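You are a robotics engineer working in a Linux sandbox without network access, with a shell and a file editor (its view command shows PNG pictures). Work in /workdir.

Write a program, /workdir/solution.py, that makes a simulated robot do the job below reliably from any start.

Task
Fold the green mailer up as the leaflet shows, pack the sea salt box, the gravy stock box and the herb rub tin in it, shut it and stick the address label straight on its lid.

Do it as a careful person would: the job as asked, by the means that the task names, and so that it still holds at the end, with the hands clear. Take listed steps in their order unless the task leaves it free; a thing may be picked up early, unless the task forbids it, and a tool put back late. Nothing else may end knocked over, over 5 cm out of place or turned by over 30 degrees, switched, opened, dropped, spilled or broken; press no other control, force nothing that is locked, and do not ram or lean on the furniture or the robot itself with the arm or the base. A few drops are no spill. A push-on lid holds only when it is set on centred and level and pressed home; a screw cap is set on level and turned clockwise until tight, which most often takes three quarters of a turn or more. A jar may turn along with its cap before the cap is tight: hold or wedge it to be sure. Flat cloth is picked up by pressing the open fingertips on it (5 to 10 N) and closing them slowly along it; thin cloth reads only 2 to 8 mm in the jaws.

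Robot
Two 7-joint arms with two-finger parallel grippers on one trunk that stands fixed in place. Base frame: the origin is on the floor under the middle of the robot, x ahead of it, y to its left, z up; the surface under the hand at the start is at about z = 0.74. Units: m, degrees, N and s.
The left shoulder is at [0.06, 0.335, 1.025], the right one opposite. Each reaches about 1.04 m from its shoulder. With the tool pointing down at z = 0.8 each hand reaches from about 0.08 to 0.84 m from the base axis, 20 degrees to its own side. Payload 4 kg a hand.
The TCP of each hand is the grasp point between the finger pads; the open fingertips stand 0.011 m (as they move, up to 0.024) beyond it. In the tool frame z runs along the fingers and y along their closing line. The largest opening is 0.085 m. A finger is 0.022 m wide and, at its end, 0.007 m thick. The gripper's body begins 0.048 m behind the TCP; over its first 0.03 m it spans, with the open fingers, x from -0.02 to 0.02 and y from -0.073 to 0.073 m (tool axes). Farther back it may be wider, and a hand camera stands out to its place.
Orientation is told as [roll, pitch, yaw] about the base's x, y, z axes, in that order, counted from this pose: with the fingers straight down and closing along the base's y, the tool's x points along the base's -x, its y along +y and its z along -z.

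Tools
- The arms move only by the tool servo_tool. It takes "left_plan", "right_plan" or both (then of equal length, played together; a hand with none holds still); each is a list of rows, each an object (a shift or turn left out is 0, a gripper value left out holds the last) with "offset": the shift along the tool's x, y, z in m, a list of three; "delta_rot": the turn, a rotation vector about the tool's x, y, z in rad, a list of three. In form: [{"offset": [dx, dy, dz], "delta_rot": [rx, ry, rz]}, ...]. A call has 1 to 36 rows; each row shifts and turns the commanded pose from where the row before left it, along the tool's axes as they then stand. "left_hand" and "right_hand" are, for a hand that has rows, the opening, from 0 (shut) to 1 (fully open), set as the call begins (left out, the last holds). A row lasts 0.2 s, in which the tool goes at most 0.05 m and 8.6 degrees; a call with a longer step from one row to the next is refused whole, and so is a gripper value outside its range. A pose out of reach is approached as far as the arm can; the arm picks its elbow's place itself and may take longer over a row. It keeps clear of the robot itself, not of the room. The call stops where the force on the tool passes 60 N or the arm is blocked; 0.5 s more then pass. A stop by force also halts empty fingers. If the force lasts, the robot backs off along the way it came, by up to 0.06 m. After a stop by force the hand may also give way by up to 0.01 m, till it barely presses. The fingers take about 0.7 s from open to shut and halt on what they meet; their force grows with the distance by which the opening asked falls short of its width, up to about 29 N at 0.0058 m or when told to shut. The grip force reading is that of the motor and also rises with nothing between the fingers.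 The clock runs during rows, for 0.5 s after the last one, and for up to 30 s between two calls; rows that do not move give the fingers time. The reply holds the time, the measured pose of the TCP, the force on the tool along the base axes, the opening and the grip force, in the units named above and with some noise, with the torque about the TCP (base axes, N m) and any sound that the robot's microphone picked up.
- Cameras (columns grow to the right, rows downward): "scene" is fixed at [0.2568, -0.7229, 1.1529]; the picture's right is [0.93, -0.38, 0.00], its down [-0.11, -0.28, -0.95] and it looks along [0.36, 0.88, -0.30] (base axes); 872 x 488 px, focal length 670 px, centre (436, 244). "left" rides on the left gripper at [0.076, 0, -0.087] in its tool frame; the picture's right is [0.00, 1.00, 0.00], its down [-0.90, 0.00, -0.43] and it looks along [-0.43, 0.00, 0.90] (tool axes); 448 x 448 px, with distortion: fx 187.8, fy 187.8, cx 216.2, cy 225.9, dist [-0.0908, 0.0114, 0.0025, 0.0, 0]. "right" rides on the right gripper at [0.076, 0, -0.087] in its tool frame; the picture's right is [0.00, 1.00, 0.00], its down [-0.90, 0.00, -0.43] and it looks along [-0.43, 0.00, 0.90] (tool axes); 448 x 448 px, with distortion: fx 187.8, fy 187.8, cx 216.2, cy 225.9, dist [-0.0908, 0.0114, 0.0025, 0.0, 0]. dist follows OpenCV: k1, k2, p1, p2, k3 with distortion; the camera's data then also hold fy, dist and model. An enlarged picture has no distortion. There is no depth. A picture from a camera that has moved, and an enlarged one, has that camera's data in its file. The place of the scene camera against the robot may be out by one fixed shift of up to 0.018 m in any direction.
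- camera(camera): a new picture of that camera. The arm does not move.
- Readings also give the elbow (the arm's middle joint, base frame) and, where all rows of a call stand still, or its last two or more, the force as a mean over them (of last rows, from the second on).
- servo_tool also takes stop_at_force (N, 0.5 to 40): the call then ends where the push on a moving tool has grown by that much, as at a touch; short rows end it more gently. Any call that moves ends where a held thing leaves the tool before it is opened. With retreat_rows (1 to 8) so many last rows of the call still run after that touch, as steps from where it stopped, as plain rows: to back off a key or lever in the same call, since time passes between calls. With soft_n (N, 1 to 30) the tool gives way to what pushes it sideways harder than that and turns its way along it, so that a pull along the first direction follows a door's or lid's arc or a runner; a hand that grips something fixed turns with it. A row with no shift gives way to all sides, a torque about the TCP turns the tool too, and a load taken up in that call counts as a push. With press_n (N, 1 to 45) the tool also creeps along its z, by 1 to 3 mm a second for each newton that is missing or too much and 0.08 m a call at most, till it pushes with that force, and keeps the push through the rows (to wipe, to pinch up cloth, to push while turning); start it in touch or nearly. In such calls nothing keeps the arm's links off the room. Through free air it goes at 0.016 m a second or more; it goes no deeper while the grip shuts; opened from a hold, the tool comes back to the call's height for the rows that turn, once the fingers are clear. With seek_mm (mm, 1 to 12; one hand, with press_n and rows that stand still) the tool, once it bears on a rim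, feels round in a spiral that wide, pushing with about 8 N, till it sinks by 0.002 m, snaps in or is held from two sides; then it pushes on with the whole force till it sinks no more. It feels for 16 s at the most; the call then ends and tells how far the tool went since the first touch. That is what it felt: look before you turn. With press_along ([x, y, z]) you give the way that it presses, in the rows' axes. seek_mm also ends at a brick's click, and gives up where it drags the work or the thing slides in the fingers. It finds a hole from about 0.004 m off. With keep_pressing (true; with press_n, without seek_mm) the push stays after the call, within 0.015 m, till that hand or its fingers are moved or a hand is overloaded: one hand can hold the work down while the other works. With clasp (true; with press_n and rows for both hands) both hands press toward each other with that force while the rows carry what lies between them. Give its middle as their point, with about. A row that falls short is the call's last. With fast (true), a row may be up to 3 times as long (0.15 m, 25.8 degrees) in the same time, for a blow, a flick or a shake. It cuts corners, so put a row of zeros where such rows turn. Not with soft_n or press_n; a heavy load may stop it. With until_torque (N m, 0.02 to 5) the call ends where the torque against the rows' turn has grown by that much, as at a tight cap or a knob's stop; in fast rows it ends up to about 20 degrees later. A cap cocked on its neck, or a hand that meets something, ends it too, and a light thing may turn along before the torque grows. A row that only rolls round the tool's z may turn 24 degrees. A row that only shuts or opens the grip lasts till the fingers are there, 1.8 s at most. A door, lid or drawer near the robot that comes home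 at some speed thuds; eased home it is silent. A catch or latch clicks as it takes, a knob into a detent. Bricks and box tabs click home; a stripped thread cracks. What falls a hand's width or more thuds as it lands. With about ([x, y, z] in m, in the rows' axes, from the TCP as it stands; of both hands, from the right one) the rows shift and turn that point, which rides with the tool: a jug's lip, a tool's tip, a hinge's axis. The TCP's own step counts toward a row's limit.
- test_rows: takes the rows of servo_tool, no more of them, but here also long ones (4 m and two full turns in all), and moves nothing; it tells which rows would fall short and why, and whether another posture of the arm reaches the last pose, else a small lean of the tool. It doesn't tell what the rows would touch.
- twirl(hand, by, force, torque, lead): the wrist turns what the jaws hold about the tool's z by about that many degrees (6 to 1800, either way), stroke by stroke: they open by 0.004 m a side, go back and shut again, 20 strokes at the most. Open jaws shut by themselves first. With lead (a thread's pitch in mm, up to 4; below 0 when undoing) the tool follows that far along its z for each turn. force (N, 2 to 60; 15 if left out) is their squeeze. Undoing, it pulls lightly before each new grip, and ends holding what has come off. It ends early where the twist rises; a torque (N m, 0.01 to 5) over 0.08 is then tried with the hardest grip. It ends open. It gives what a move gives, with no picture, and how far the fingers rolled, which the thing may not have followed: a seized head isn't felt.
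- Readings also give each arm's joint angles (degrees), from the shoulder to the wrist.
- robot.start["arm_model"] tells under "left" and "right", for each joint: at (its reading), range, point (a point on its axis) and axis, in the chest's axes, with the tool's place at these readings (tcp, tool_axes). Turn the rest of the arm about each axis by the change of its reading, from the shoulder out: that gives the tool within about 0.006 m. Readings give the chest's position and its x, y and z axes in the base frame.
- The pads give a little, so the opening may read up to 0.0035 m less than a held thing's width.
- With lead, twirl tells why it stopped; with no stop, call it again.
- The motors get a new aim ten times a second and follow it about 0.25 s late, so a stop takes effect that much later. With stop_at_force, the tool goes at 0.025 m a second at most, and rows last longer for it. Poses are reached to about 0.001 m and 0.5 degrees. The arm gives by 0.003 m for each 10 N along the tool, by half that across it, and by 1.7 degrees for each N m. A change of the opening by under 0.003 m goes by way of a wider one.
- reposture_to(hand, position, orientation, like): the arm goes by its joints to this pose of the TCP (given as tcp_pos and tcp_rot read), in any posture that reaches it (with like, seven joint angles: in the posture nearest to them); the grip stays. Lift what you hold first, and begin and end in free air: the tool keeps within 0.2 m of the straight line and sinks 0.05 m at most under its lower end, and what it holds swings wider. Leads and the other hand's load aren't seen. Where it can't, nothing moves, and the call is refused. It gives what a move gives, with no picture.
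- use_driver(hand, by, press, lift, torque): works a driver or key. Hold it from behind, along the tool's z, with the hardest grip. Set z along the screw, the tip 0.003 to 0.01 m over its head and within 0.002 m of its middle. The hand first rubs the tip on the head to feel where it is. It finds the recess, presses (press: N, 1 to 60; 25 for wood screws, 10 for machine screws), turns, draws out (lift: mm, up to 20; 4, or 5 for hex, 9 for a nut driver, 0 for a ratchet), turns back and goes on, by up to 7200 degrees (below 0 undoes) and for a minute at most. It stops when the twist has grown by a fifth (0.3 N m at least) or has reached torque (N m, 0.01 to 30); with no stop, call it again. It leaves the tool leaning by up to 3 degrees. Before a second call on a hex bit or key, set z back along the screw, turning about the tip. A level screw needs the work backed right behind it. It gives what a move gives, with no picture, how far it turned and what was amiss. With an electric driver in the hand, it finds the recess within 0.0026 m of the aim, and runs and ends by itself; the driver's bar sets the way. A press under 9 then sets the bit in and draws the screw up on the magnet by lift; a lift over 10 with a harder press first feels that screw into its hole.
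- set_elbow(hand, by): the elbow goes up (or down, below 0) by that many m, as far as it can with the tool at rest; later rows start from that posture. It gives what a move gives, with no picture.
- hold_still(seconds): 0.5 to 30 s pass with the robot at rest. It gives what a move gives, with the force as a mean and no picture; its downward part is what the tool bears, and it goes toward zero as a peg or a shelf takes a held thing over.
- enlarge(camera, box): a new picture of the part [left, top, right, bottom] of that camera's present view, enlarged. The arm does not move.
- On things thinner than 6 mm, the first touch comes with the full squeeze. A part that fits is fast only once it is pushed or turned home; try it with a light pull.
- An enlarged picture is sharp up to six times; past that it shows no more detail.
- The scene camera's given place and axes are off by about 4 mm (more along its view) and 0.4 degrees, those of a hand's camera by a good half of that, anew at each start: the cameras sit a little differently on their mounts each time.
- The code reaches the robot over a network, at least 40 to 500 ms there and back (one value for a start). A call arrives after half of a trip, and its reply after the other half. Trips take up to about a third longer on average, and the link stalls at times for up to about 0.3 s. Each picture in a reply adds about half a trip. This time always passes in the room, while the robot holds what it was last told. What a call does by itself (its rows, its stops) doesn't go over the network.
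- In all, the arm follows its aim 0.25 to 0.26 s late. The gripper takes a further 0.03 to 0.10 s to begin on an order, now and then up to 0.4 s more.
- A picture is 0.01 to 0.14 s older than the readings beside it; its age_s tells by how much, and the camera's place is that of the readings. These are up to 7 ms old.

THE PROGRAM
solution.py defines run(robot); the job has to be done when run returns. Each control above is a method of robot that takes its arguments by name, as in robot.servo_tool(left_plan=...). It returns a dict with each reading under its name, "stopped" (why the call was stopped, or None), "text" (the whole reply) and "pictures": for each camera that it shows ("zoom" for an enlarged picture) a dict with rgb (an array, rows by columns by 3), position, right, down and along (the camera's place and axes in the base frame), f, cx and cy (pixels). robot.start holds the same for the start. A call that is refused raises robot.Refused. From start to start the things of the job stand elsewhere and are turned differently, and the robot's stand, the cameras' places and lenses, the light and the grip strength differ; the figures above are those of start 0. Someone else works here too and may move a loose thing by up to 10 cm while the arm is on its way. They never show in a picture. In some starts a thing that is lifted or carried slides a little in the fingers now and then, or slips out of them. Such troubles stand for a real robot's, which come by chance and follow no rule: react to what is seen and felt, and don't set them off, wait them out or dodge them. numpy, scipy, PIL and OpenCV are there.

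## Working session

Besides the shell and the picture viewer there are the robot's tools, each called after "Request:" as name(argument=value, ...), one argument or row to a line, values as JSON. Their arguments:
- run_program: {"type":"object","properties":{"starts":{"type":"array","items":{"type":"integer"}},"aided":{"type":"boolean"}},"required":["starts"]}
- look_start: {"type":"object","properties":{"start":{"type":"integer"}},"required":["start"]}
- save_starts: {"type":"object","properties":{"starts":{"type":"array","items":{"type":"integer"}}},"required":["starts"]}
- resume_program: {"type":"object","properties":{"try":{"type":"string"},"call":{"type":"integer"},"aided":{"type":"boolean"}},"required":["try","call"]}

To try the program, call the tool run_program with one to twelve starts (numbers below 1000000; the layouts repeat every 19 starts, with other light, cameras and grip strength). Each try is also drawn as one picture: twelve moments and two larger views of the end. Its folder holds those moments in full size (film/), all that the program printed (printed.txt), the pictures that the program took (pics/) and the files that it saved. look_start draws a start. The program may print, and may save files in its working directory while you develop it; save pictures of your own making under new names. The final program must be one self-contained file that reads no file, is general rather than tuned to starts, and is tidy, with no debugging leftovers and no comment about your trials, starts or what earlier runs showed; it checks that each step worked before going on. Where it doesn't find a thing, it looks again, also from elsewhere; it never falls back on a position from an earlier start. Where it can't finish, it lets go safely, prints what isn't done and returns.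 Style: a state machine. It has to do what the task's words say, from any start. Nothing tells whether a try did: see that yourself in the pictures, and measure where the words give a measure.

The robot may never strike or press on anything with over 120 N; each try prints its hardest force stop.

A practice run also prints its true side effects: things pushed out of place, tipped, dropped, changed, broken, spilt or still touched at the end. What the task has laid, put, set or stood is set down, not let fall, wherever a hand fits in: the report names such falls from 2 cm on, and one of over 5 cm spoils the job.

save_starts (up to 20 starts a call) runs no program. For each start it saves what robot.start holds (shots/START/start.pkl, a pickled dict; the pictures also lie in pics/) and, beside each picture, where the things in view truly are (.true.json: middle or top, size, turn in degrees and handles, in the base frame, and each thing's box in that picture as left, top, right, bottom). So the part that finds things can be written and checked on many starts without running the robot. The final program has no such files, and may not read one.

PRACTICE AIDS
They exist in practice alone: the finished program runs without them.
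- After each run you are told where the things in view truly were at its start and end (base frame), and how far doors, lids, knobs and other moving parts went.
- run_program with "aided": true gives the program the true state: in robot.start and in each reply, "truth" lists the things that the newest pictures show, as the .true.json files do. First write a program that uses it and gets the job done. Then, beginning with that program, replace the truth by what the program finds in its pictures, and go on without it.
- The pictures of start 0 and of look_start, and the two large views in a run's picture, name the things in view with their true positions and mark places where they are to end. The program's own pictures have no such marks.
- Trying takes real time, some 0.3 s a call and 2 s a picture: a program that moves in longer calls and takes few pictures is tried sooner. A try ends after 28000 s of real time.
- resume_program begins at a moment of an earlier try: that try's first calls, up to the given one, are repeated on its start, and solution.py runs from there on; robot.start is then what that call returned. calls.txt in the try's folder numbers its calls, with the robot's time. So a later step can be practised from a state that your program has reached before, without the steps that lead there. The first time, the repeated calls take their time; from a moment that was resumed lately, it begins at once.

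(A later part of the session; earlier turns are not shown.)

View /workdir/m0.png

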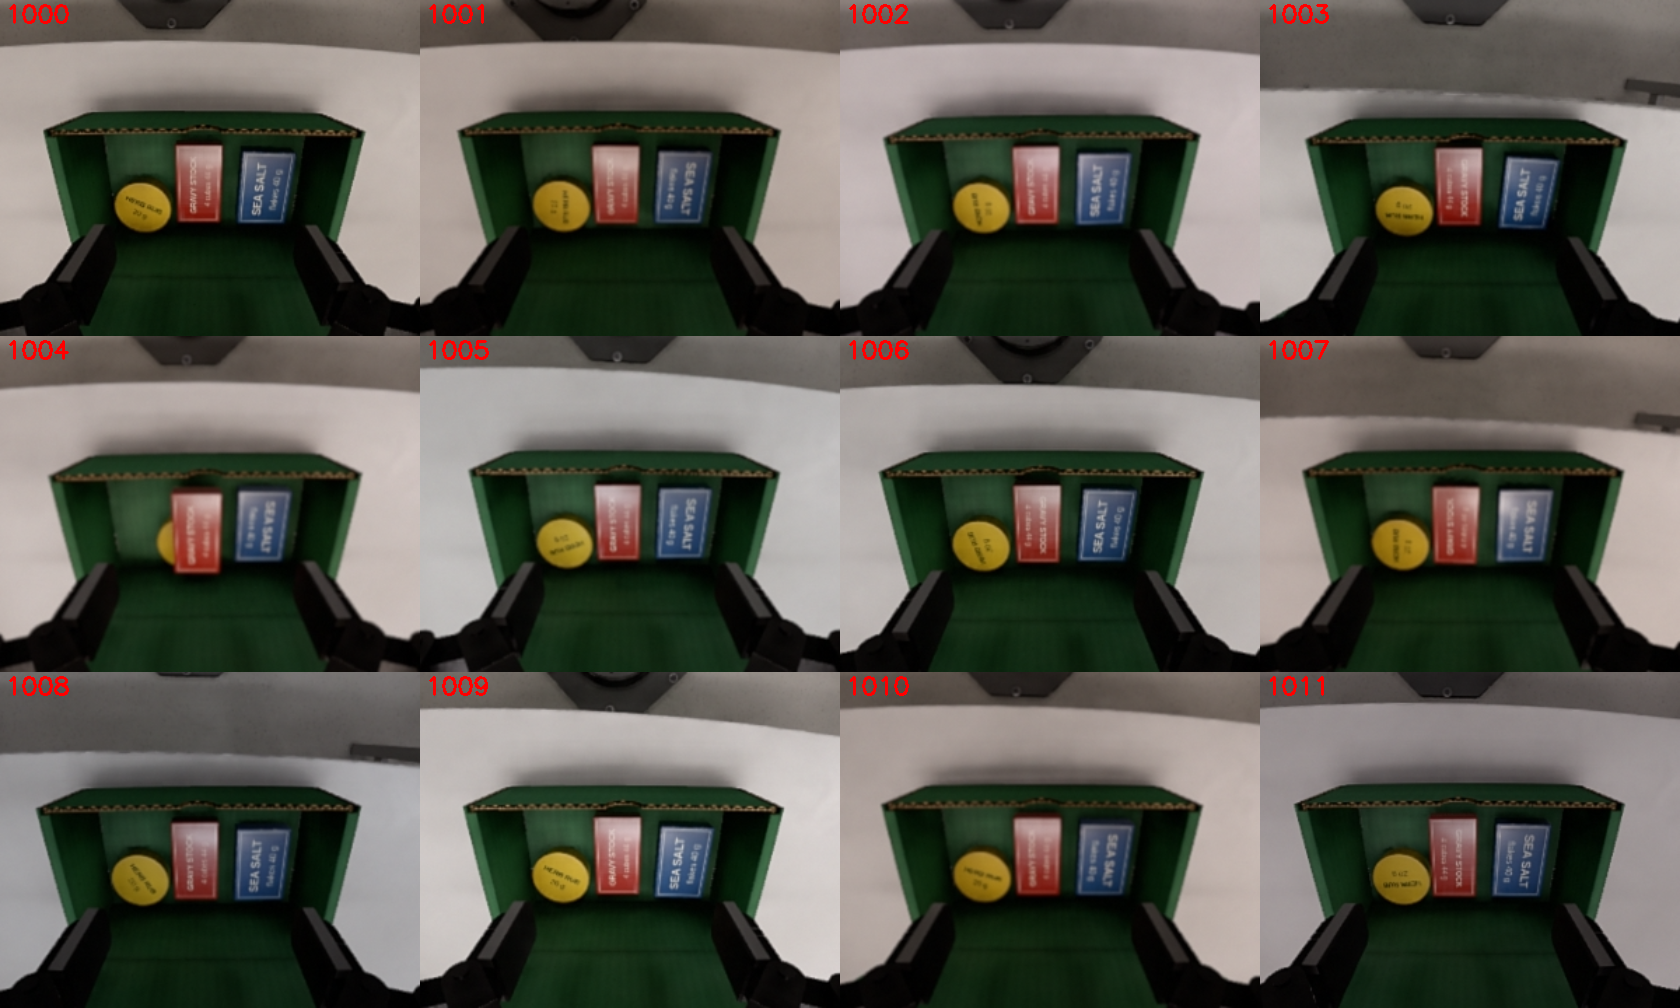

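View /workdir/m1.png

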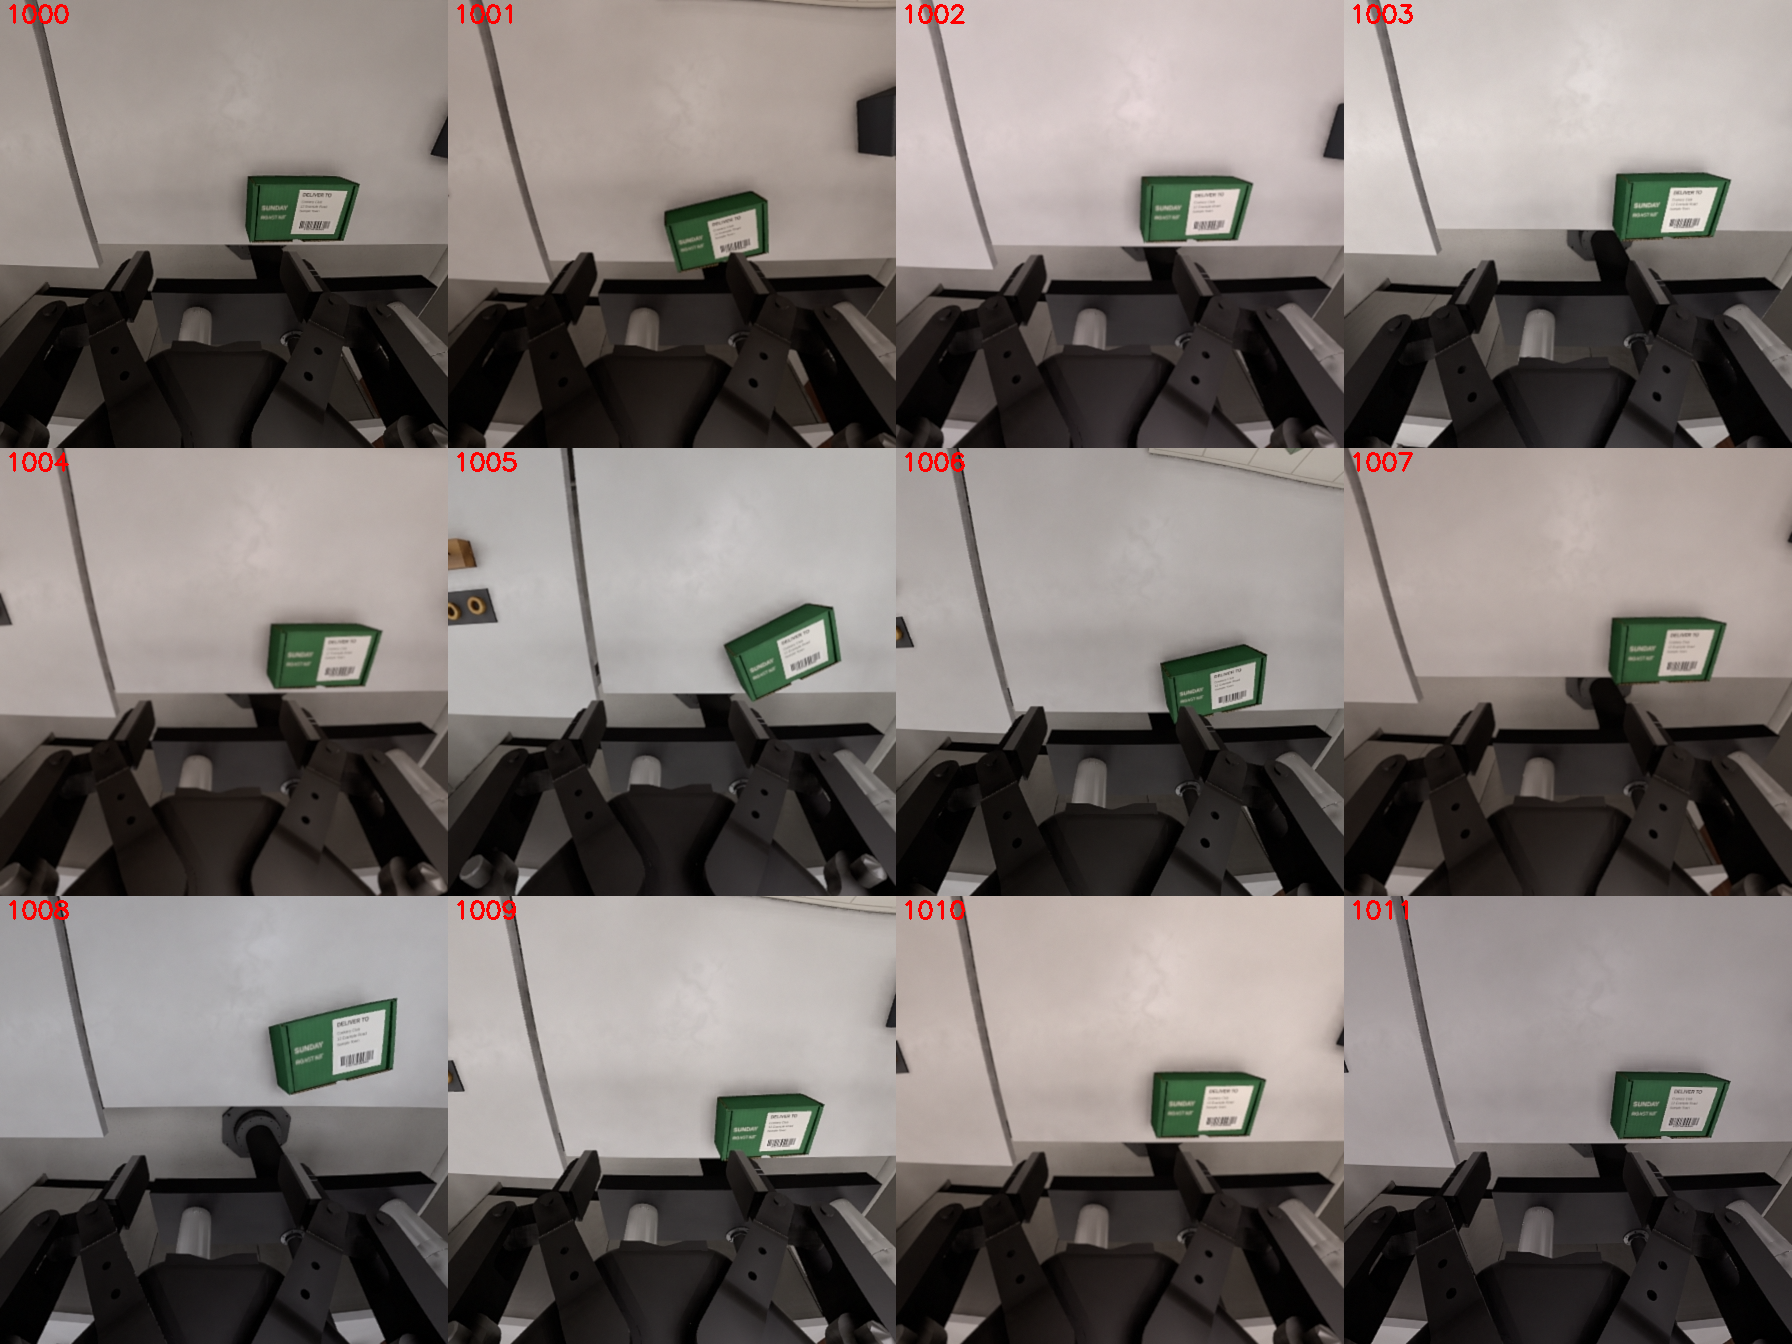

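```bash
cd /workdir && cmp solution.py bak/final_085.py && echo identical && python3 -m py_compile solution.py && wc -l solution.py && grep -n -i -E "truth|open\(|pickle|imwrite|\.save\(|np\.load|debug|TODO" solution.py | head; ls -d */ | head -50; ls tries 2>/dev/null | tail -15
```

```text
identical
2229 solution.py
__pycache__/
bak/
pics/
runs/
shots/
src/
start0/
```

```bash
cd /workdir && ls -t runs | head -5; d=$(ls -dt runs/* | head -1); echo $d; ls $d | head -30; find runs -maxdepth 2 -name "*1004*" | head
```

```text
085_start1001
085_start1010
085_start1005
085_start1000
085_start1011
runs/085_start1001
calls.txt
film
film.png
pics
printed.txt
solution.py
runs/085_start1004
```

```bash
cd /workdir && cat runs/085_start1004/printed.txt | cut -c1-260; ls runs/085_start1004/pics | tail -60; ls runs/085_start1004/film; for s in 1000 1001 1002 1003 1004 1005 1006 1007 1008 1009 1010 1011; do cmp runs/085_start$s/solution.py solution.py && echo -n "$s same; "; tail -1 runs/085_start$s/printed.txt | cut -c1-160; done
```

```text
The mailer is folded, packed, shut and labelled.
368_left.json
368_left.png
369_right.json
369_right.png
370_scene.json
370_scene.png
376_left.json
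376_left.png
377_right.json
377_right.png
378_scene.json
378_scene.png
404_left.json
404_left.png
405_right.json
405_right.png
406_scene.json
406_scene.png
429_left.json
429_left.png
430_right.json
430_right.png
431_scene.json
431_scene.png
434_left.json
434_left.png
435_right.json
435_right.png
436_scene.json
436_scene.png
439_left.json
439_left.png
440_right.json
440_right.png
441_scene.json
441_scene.png
443_left.json
443_left.png
444_scene.json
444_scene.png
452_left.json
452_left.png
453_scene.json
453_scene.png
456_left.json
456_left.png
457_right.json
457_right.png
458_scene.json
458_scene.png
460_left.json
460_left.png
461_scene.json
461_scene.png
500_left.json
500_left.png
501_right.json
501_right.png
502_scene.json
502_scene.png
00_0s.png
01_60s.png
02_152s.png
03_258s.png
04_383s.png
05_488s.png
06_573s.png
07_644s.png
08_769s.png
09_802s.png
10_833s.png
11_902s.png
1000 same; The mailer is folded, packed, shut and labelled.
1001 same; The mailer is folded, packed, shut and labelled.
1002 same; The mailer is folded, packed, shut and labelled.
1003 same; The mailer is folded, packed, shut and labelled.
1004 same; The mailer is folded, packed, shut and labelled.
1005 same; The mailer is folded, packed, shut and labelled.
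1006 same; The mailer is folded, packed, shut and labelled.
1007 same; The mailer is folded, packed, shut and labelled.
1008 same; The mailer is folded, packed, shut and labelled.
1009 same; The mailer is folded, packed, shut and labelled.
1010 same; The mailer is folded, packed, shut and labelled.
1011 same; The mailer is folded, packed, shut and labelled.
```

View /workdir/runs/085_start1004/film.png

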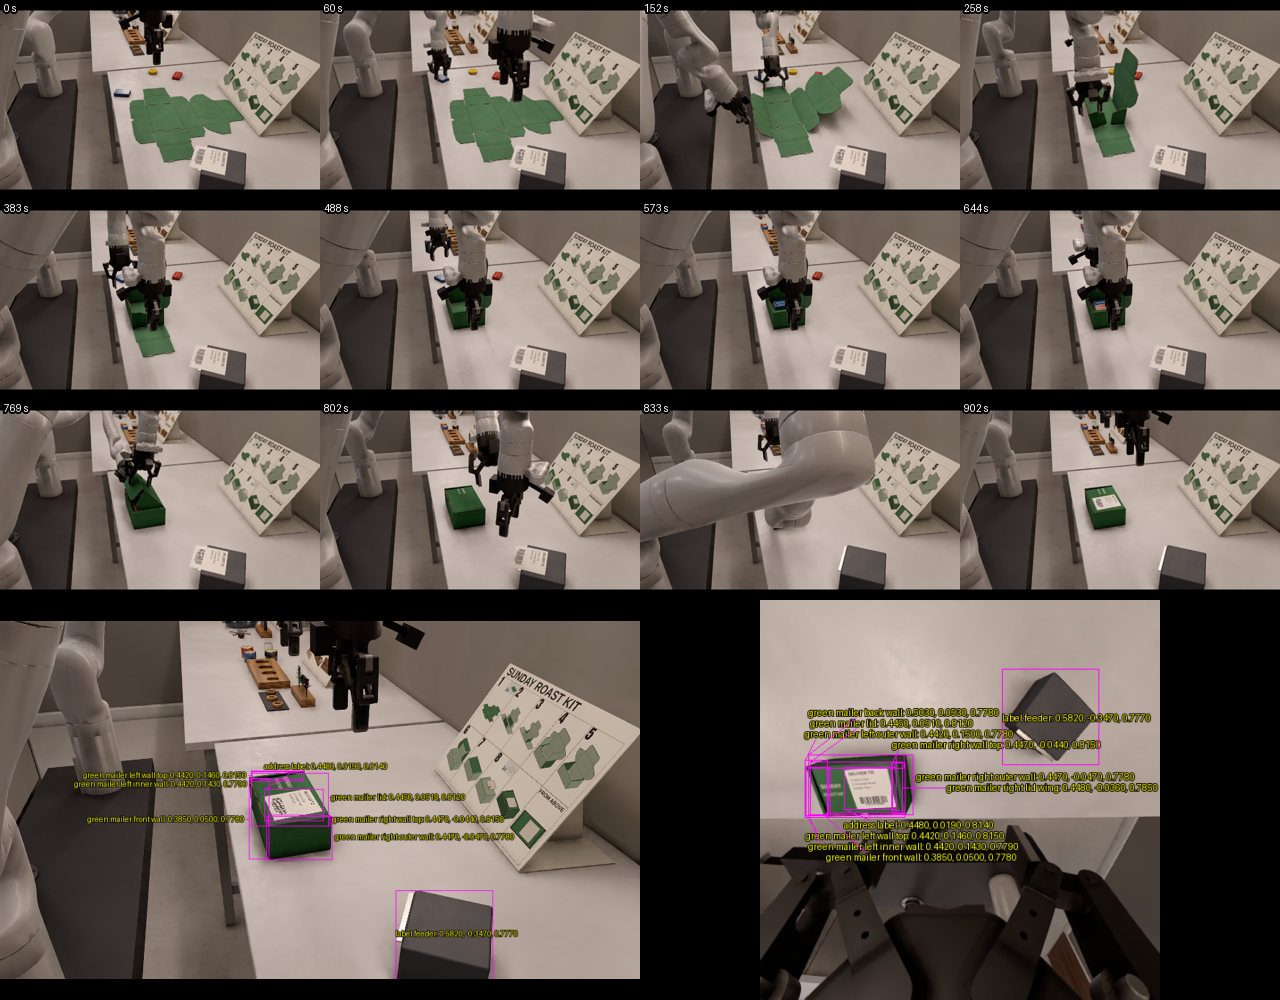

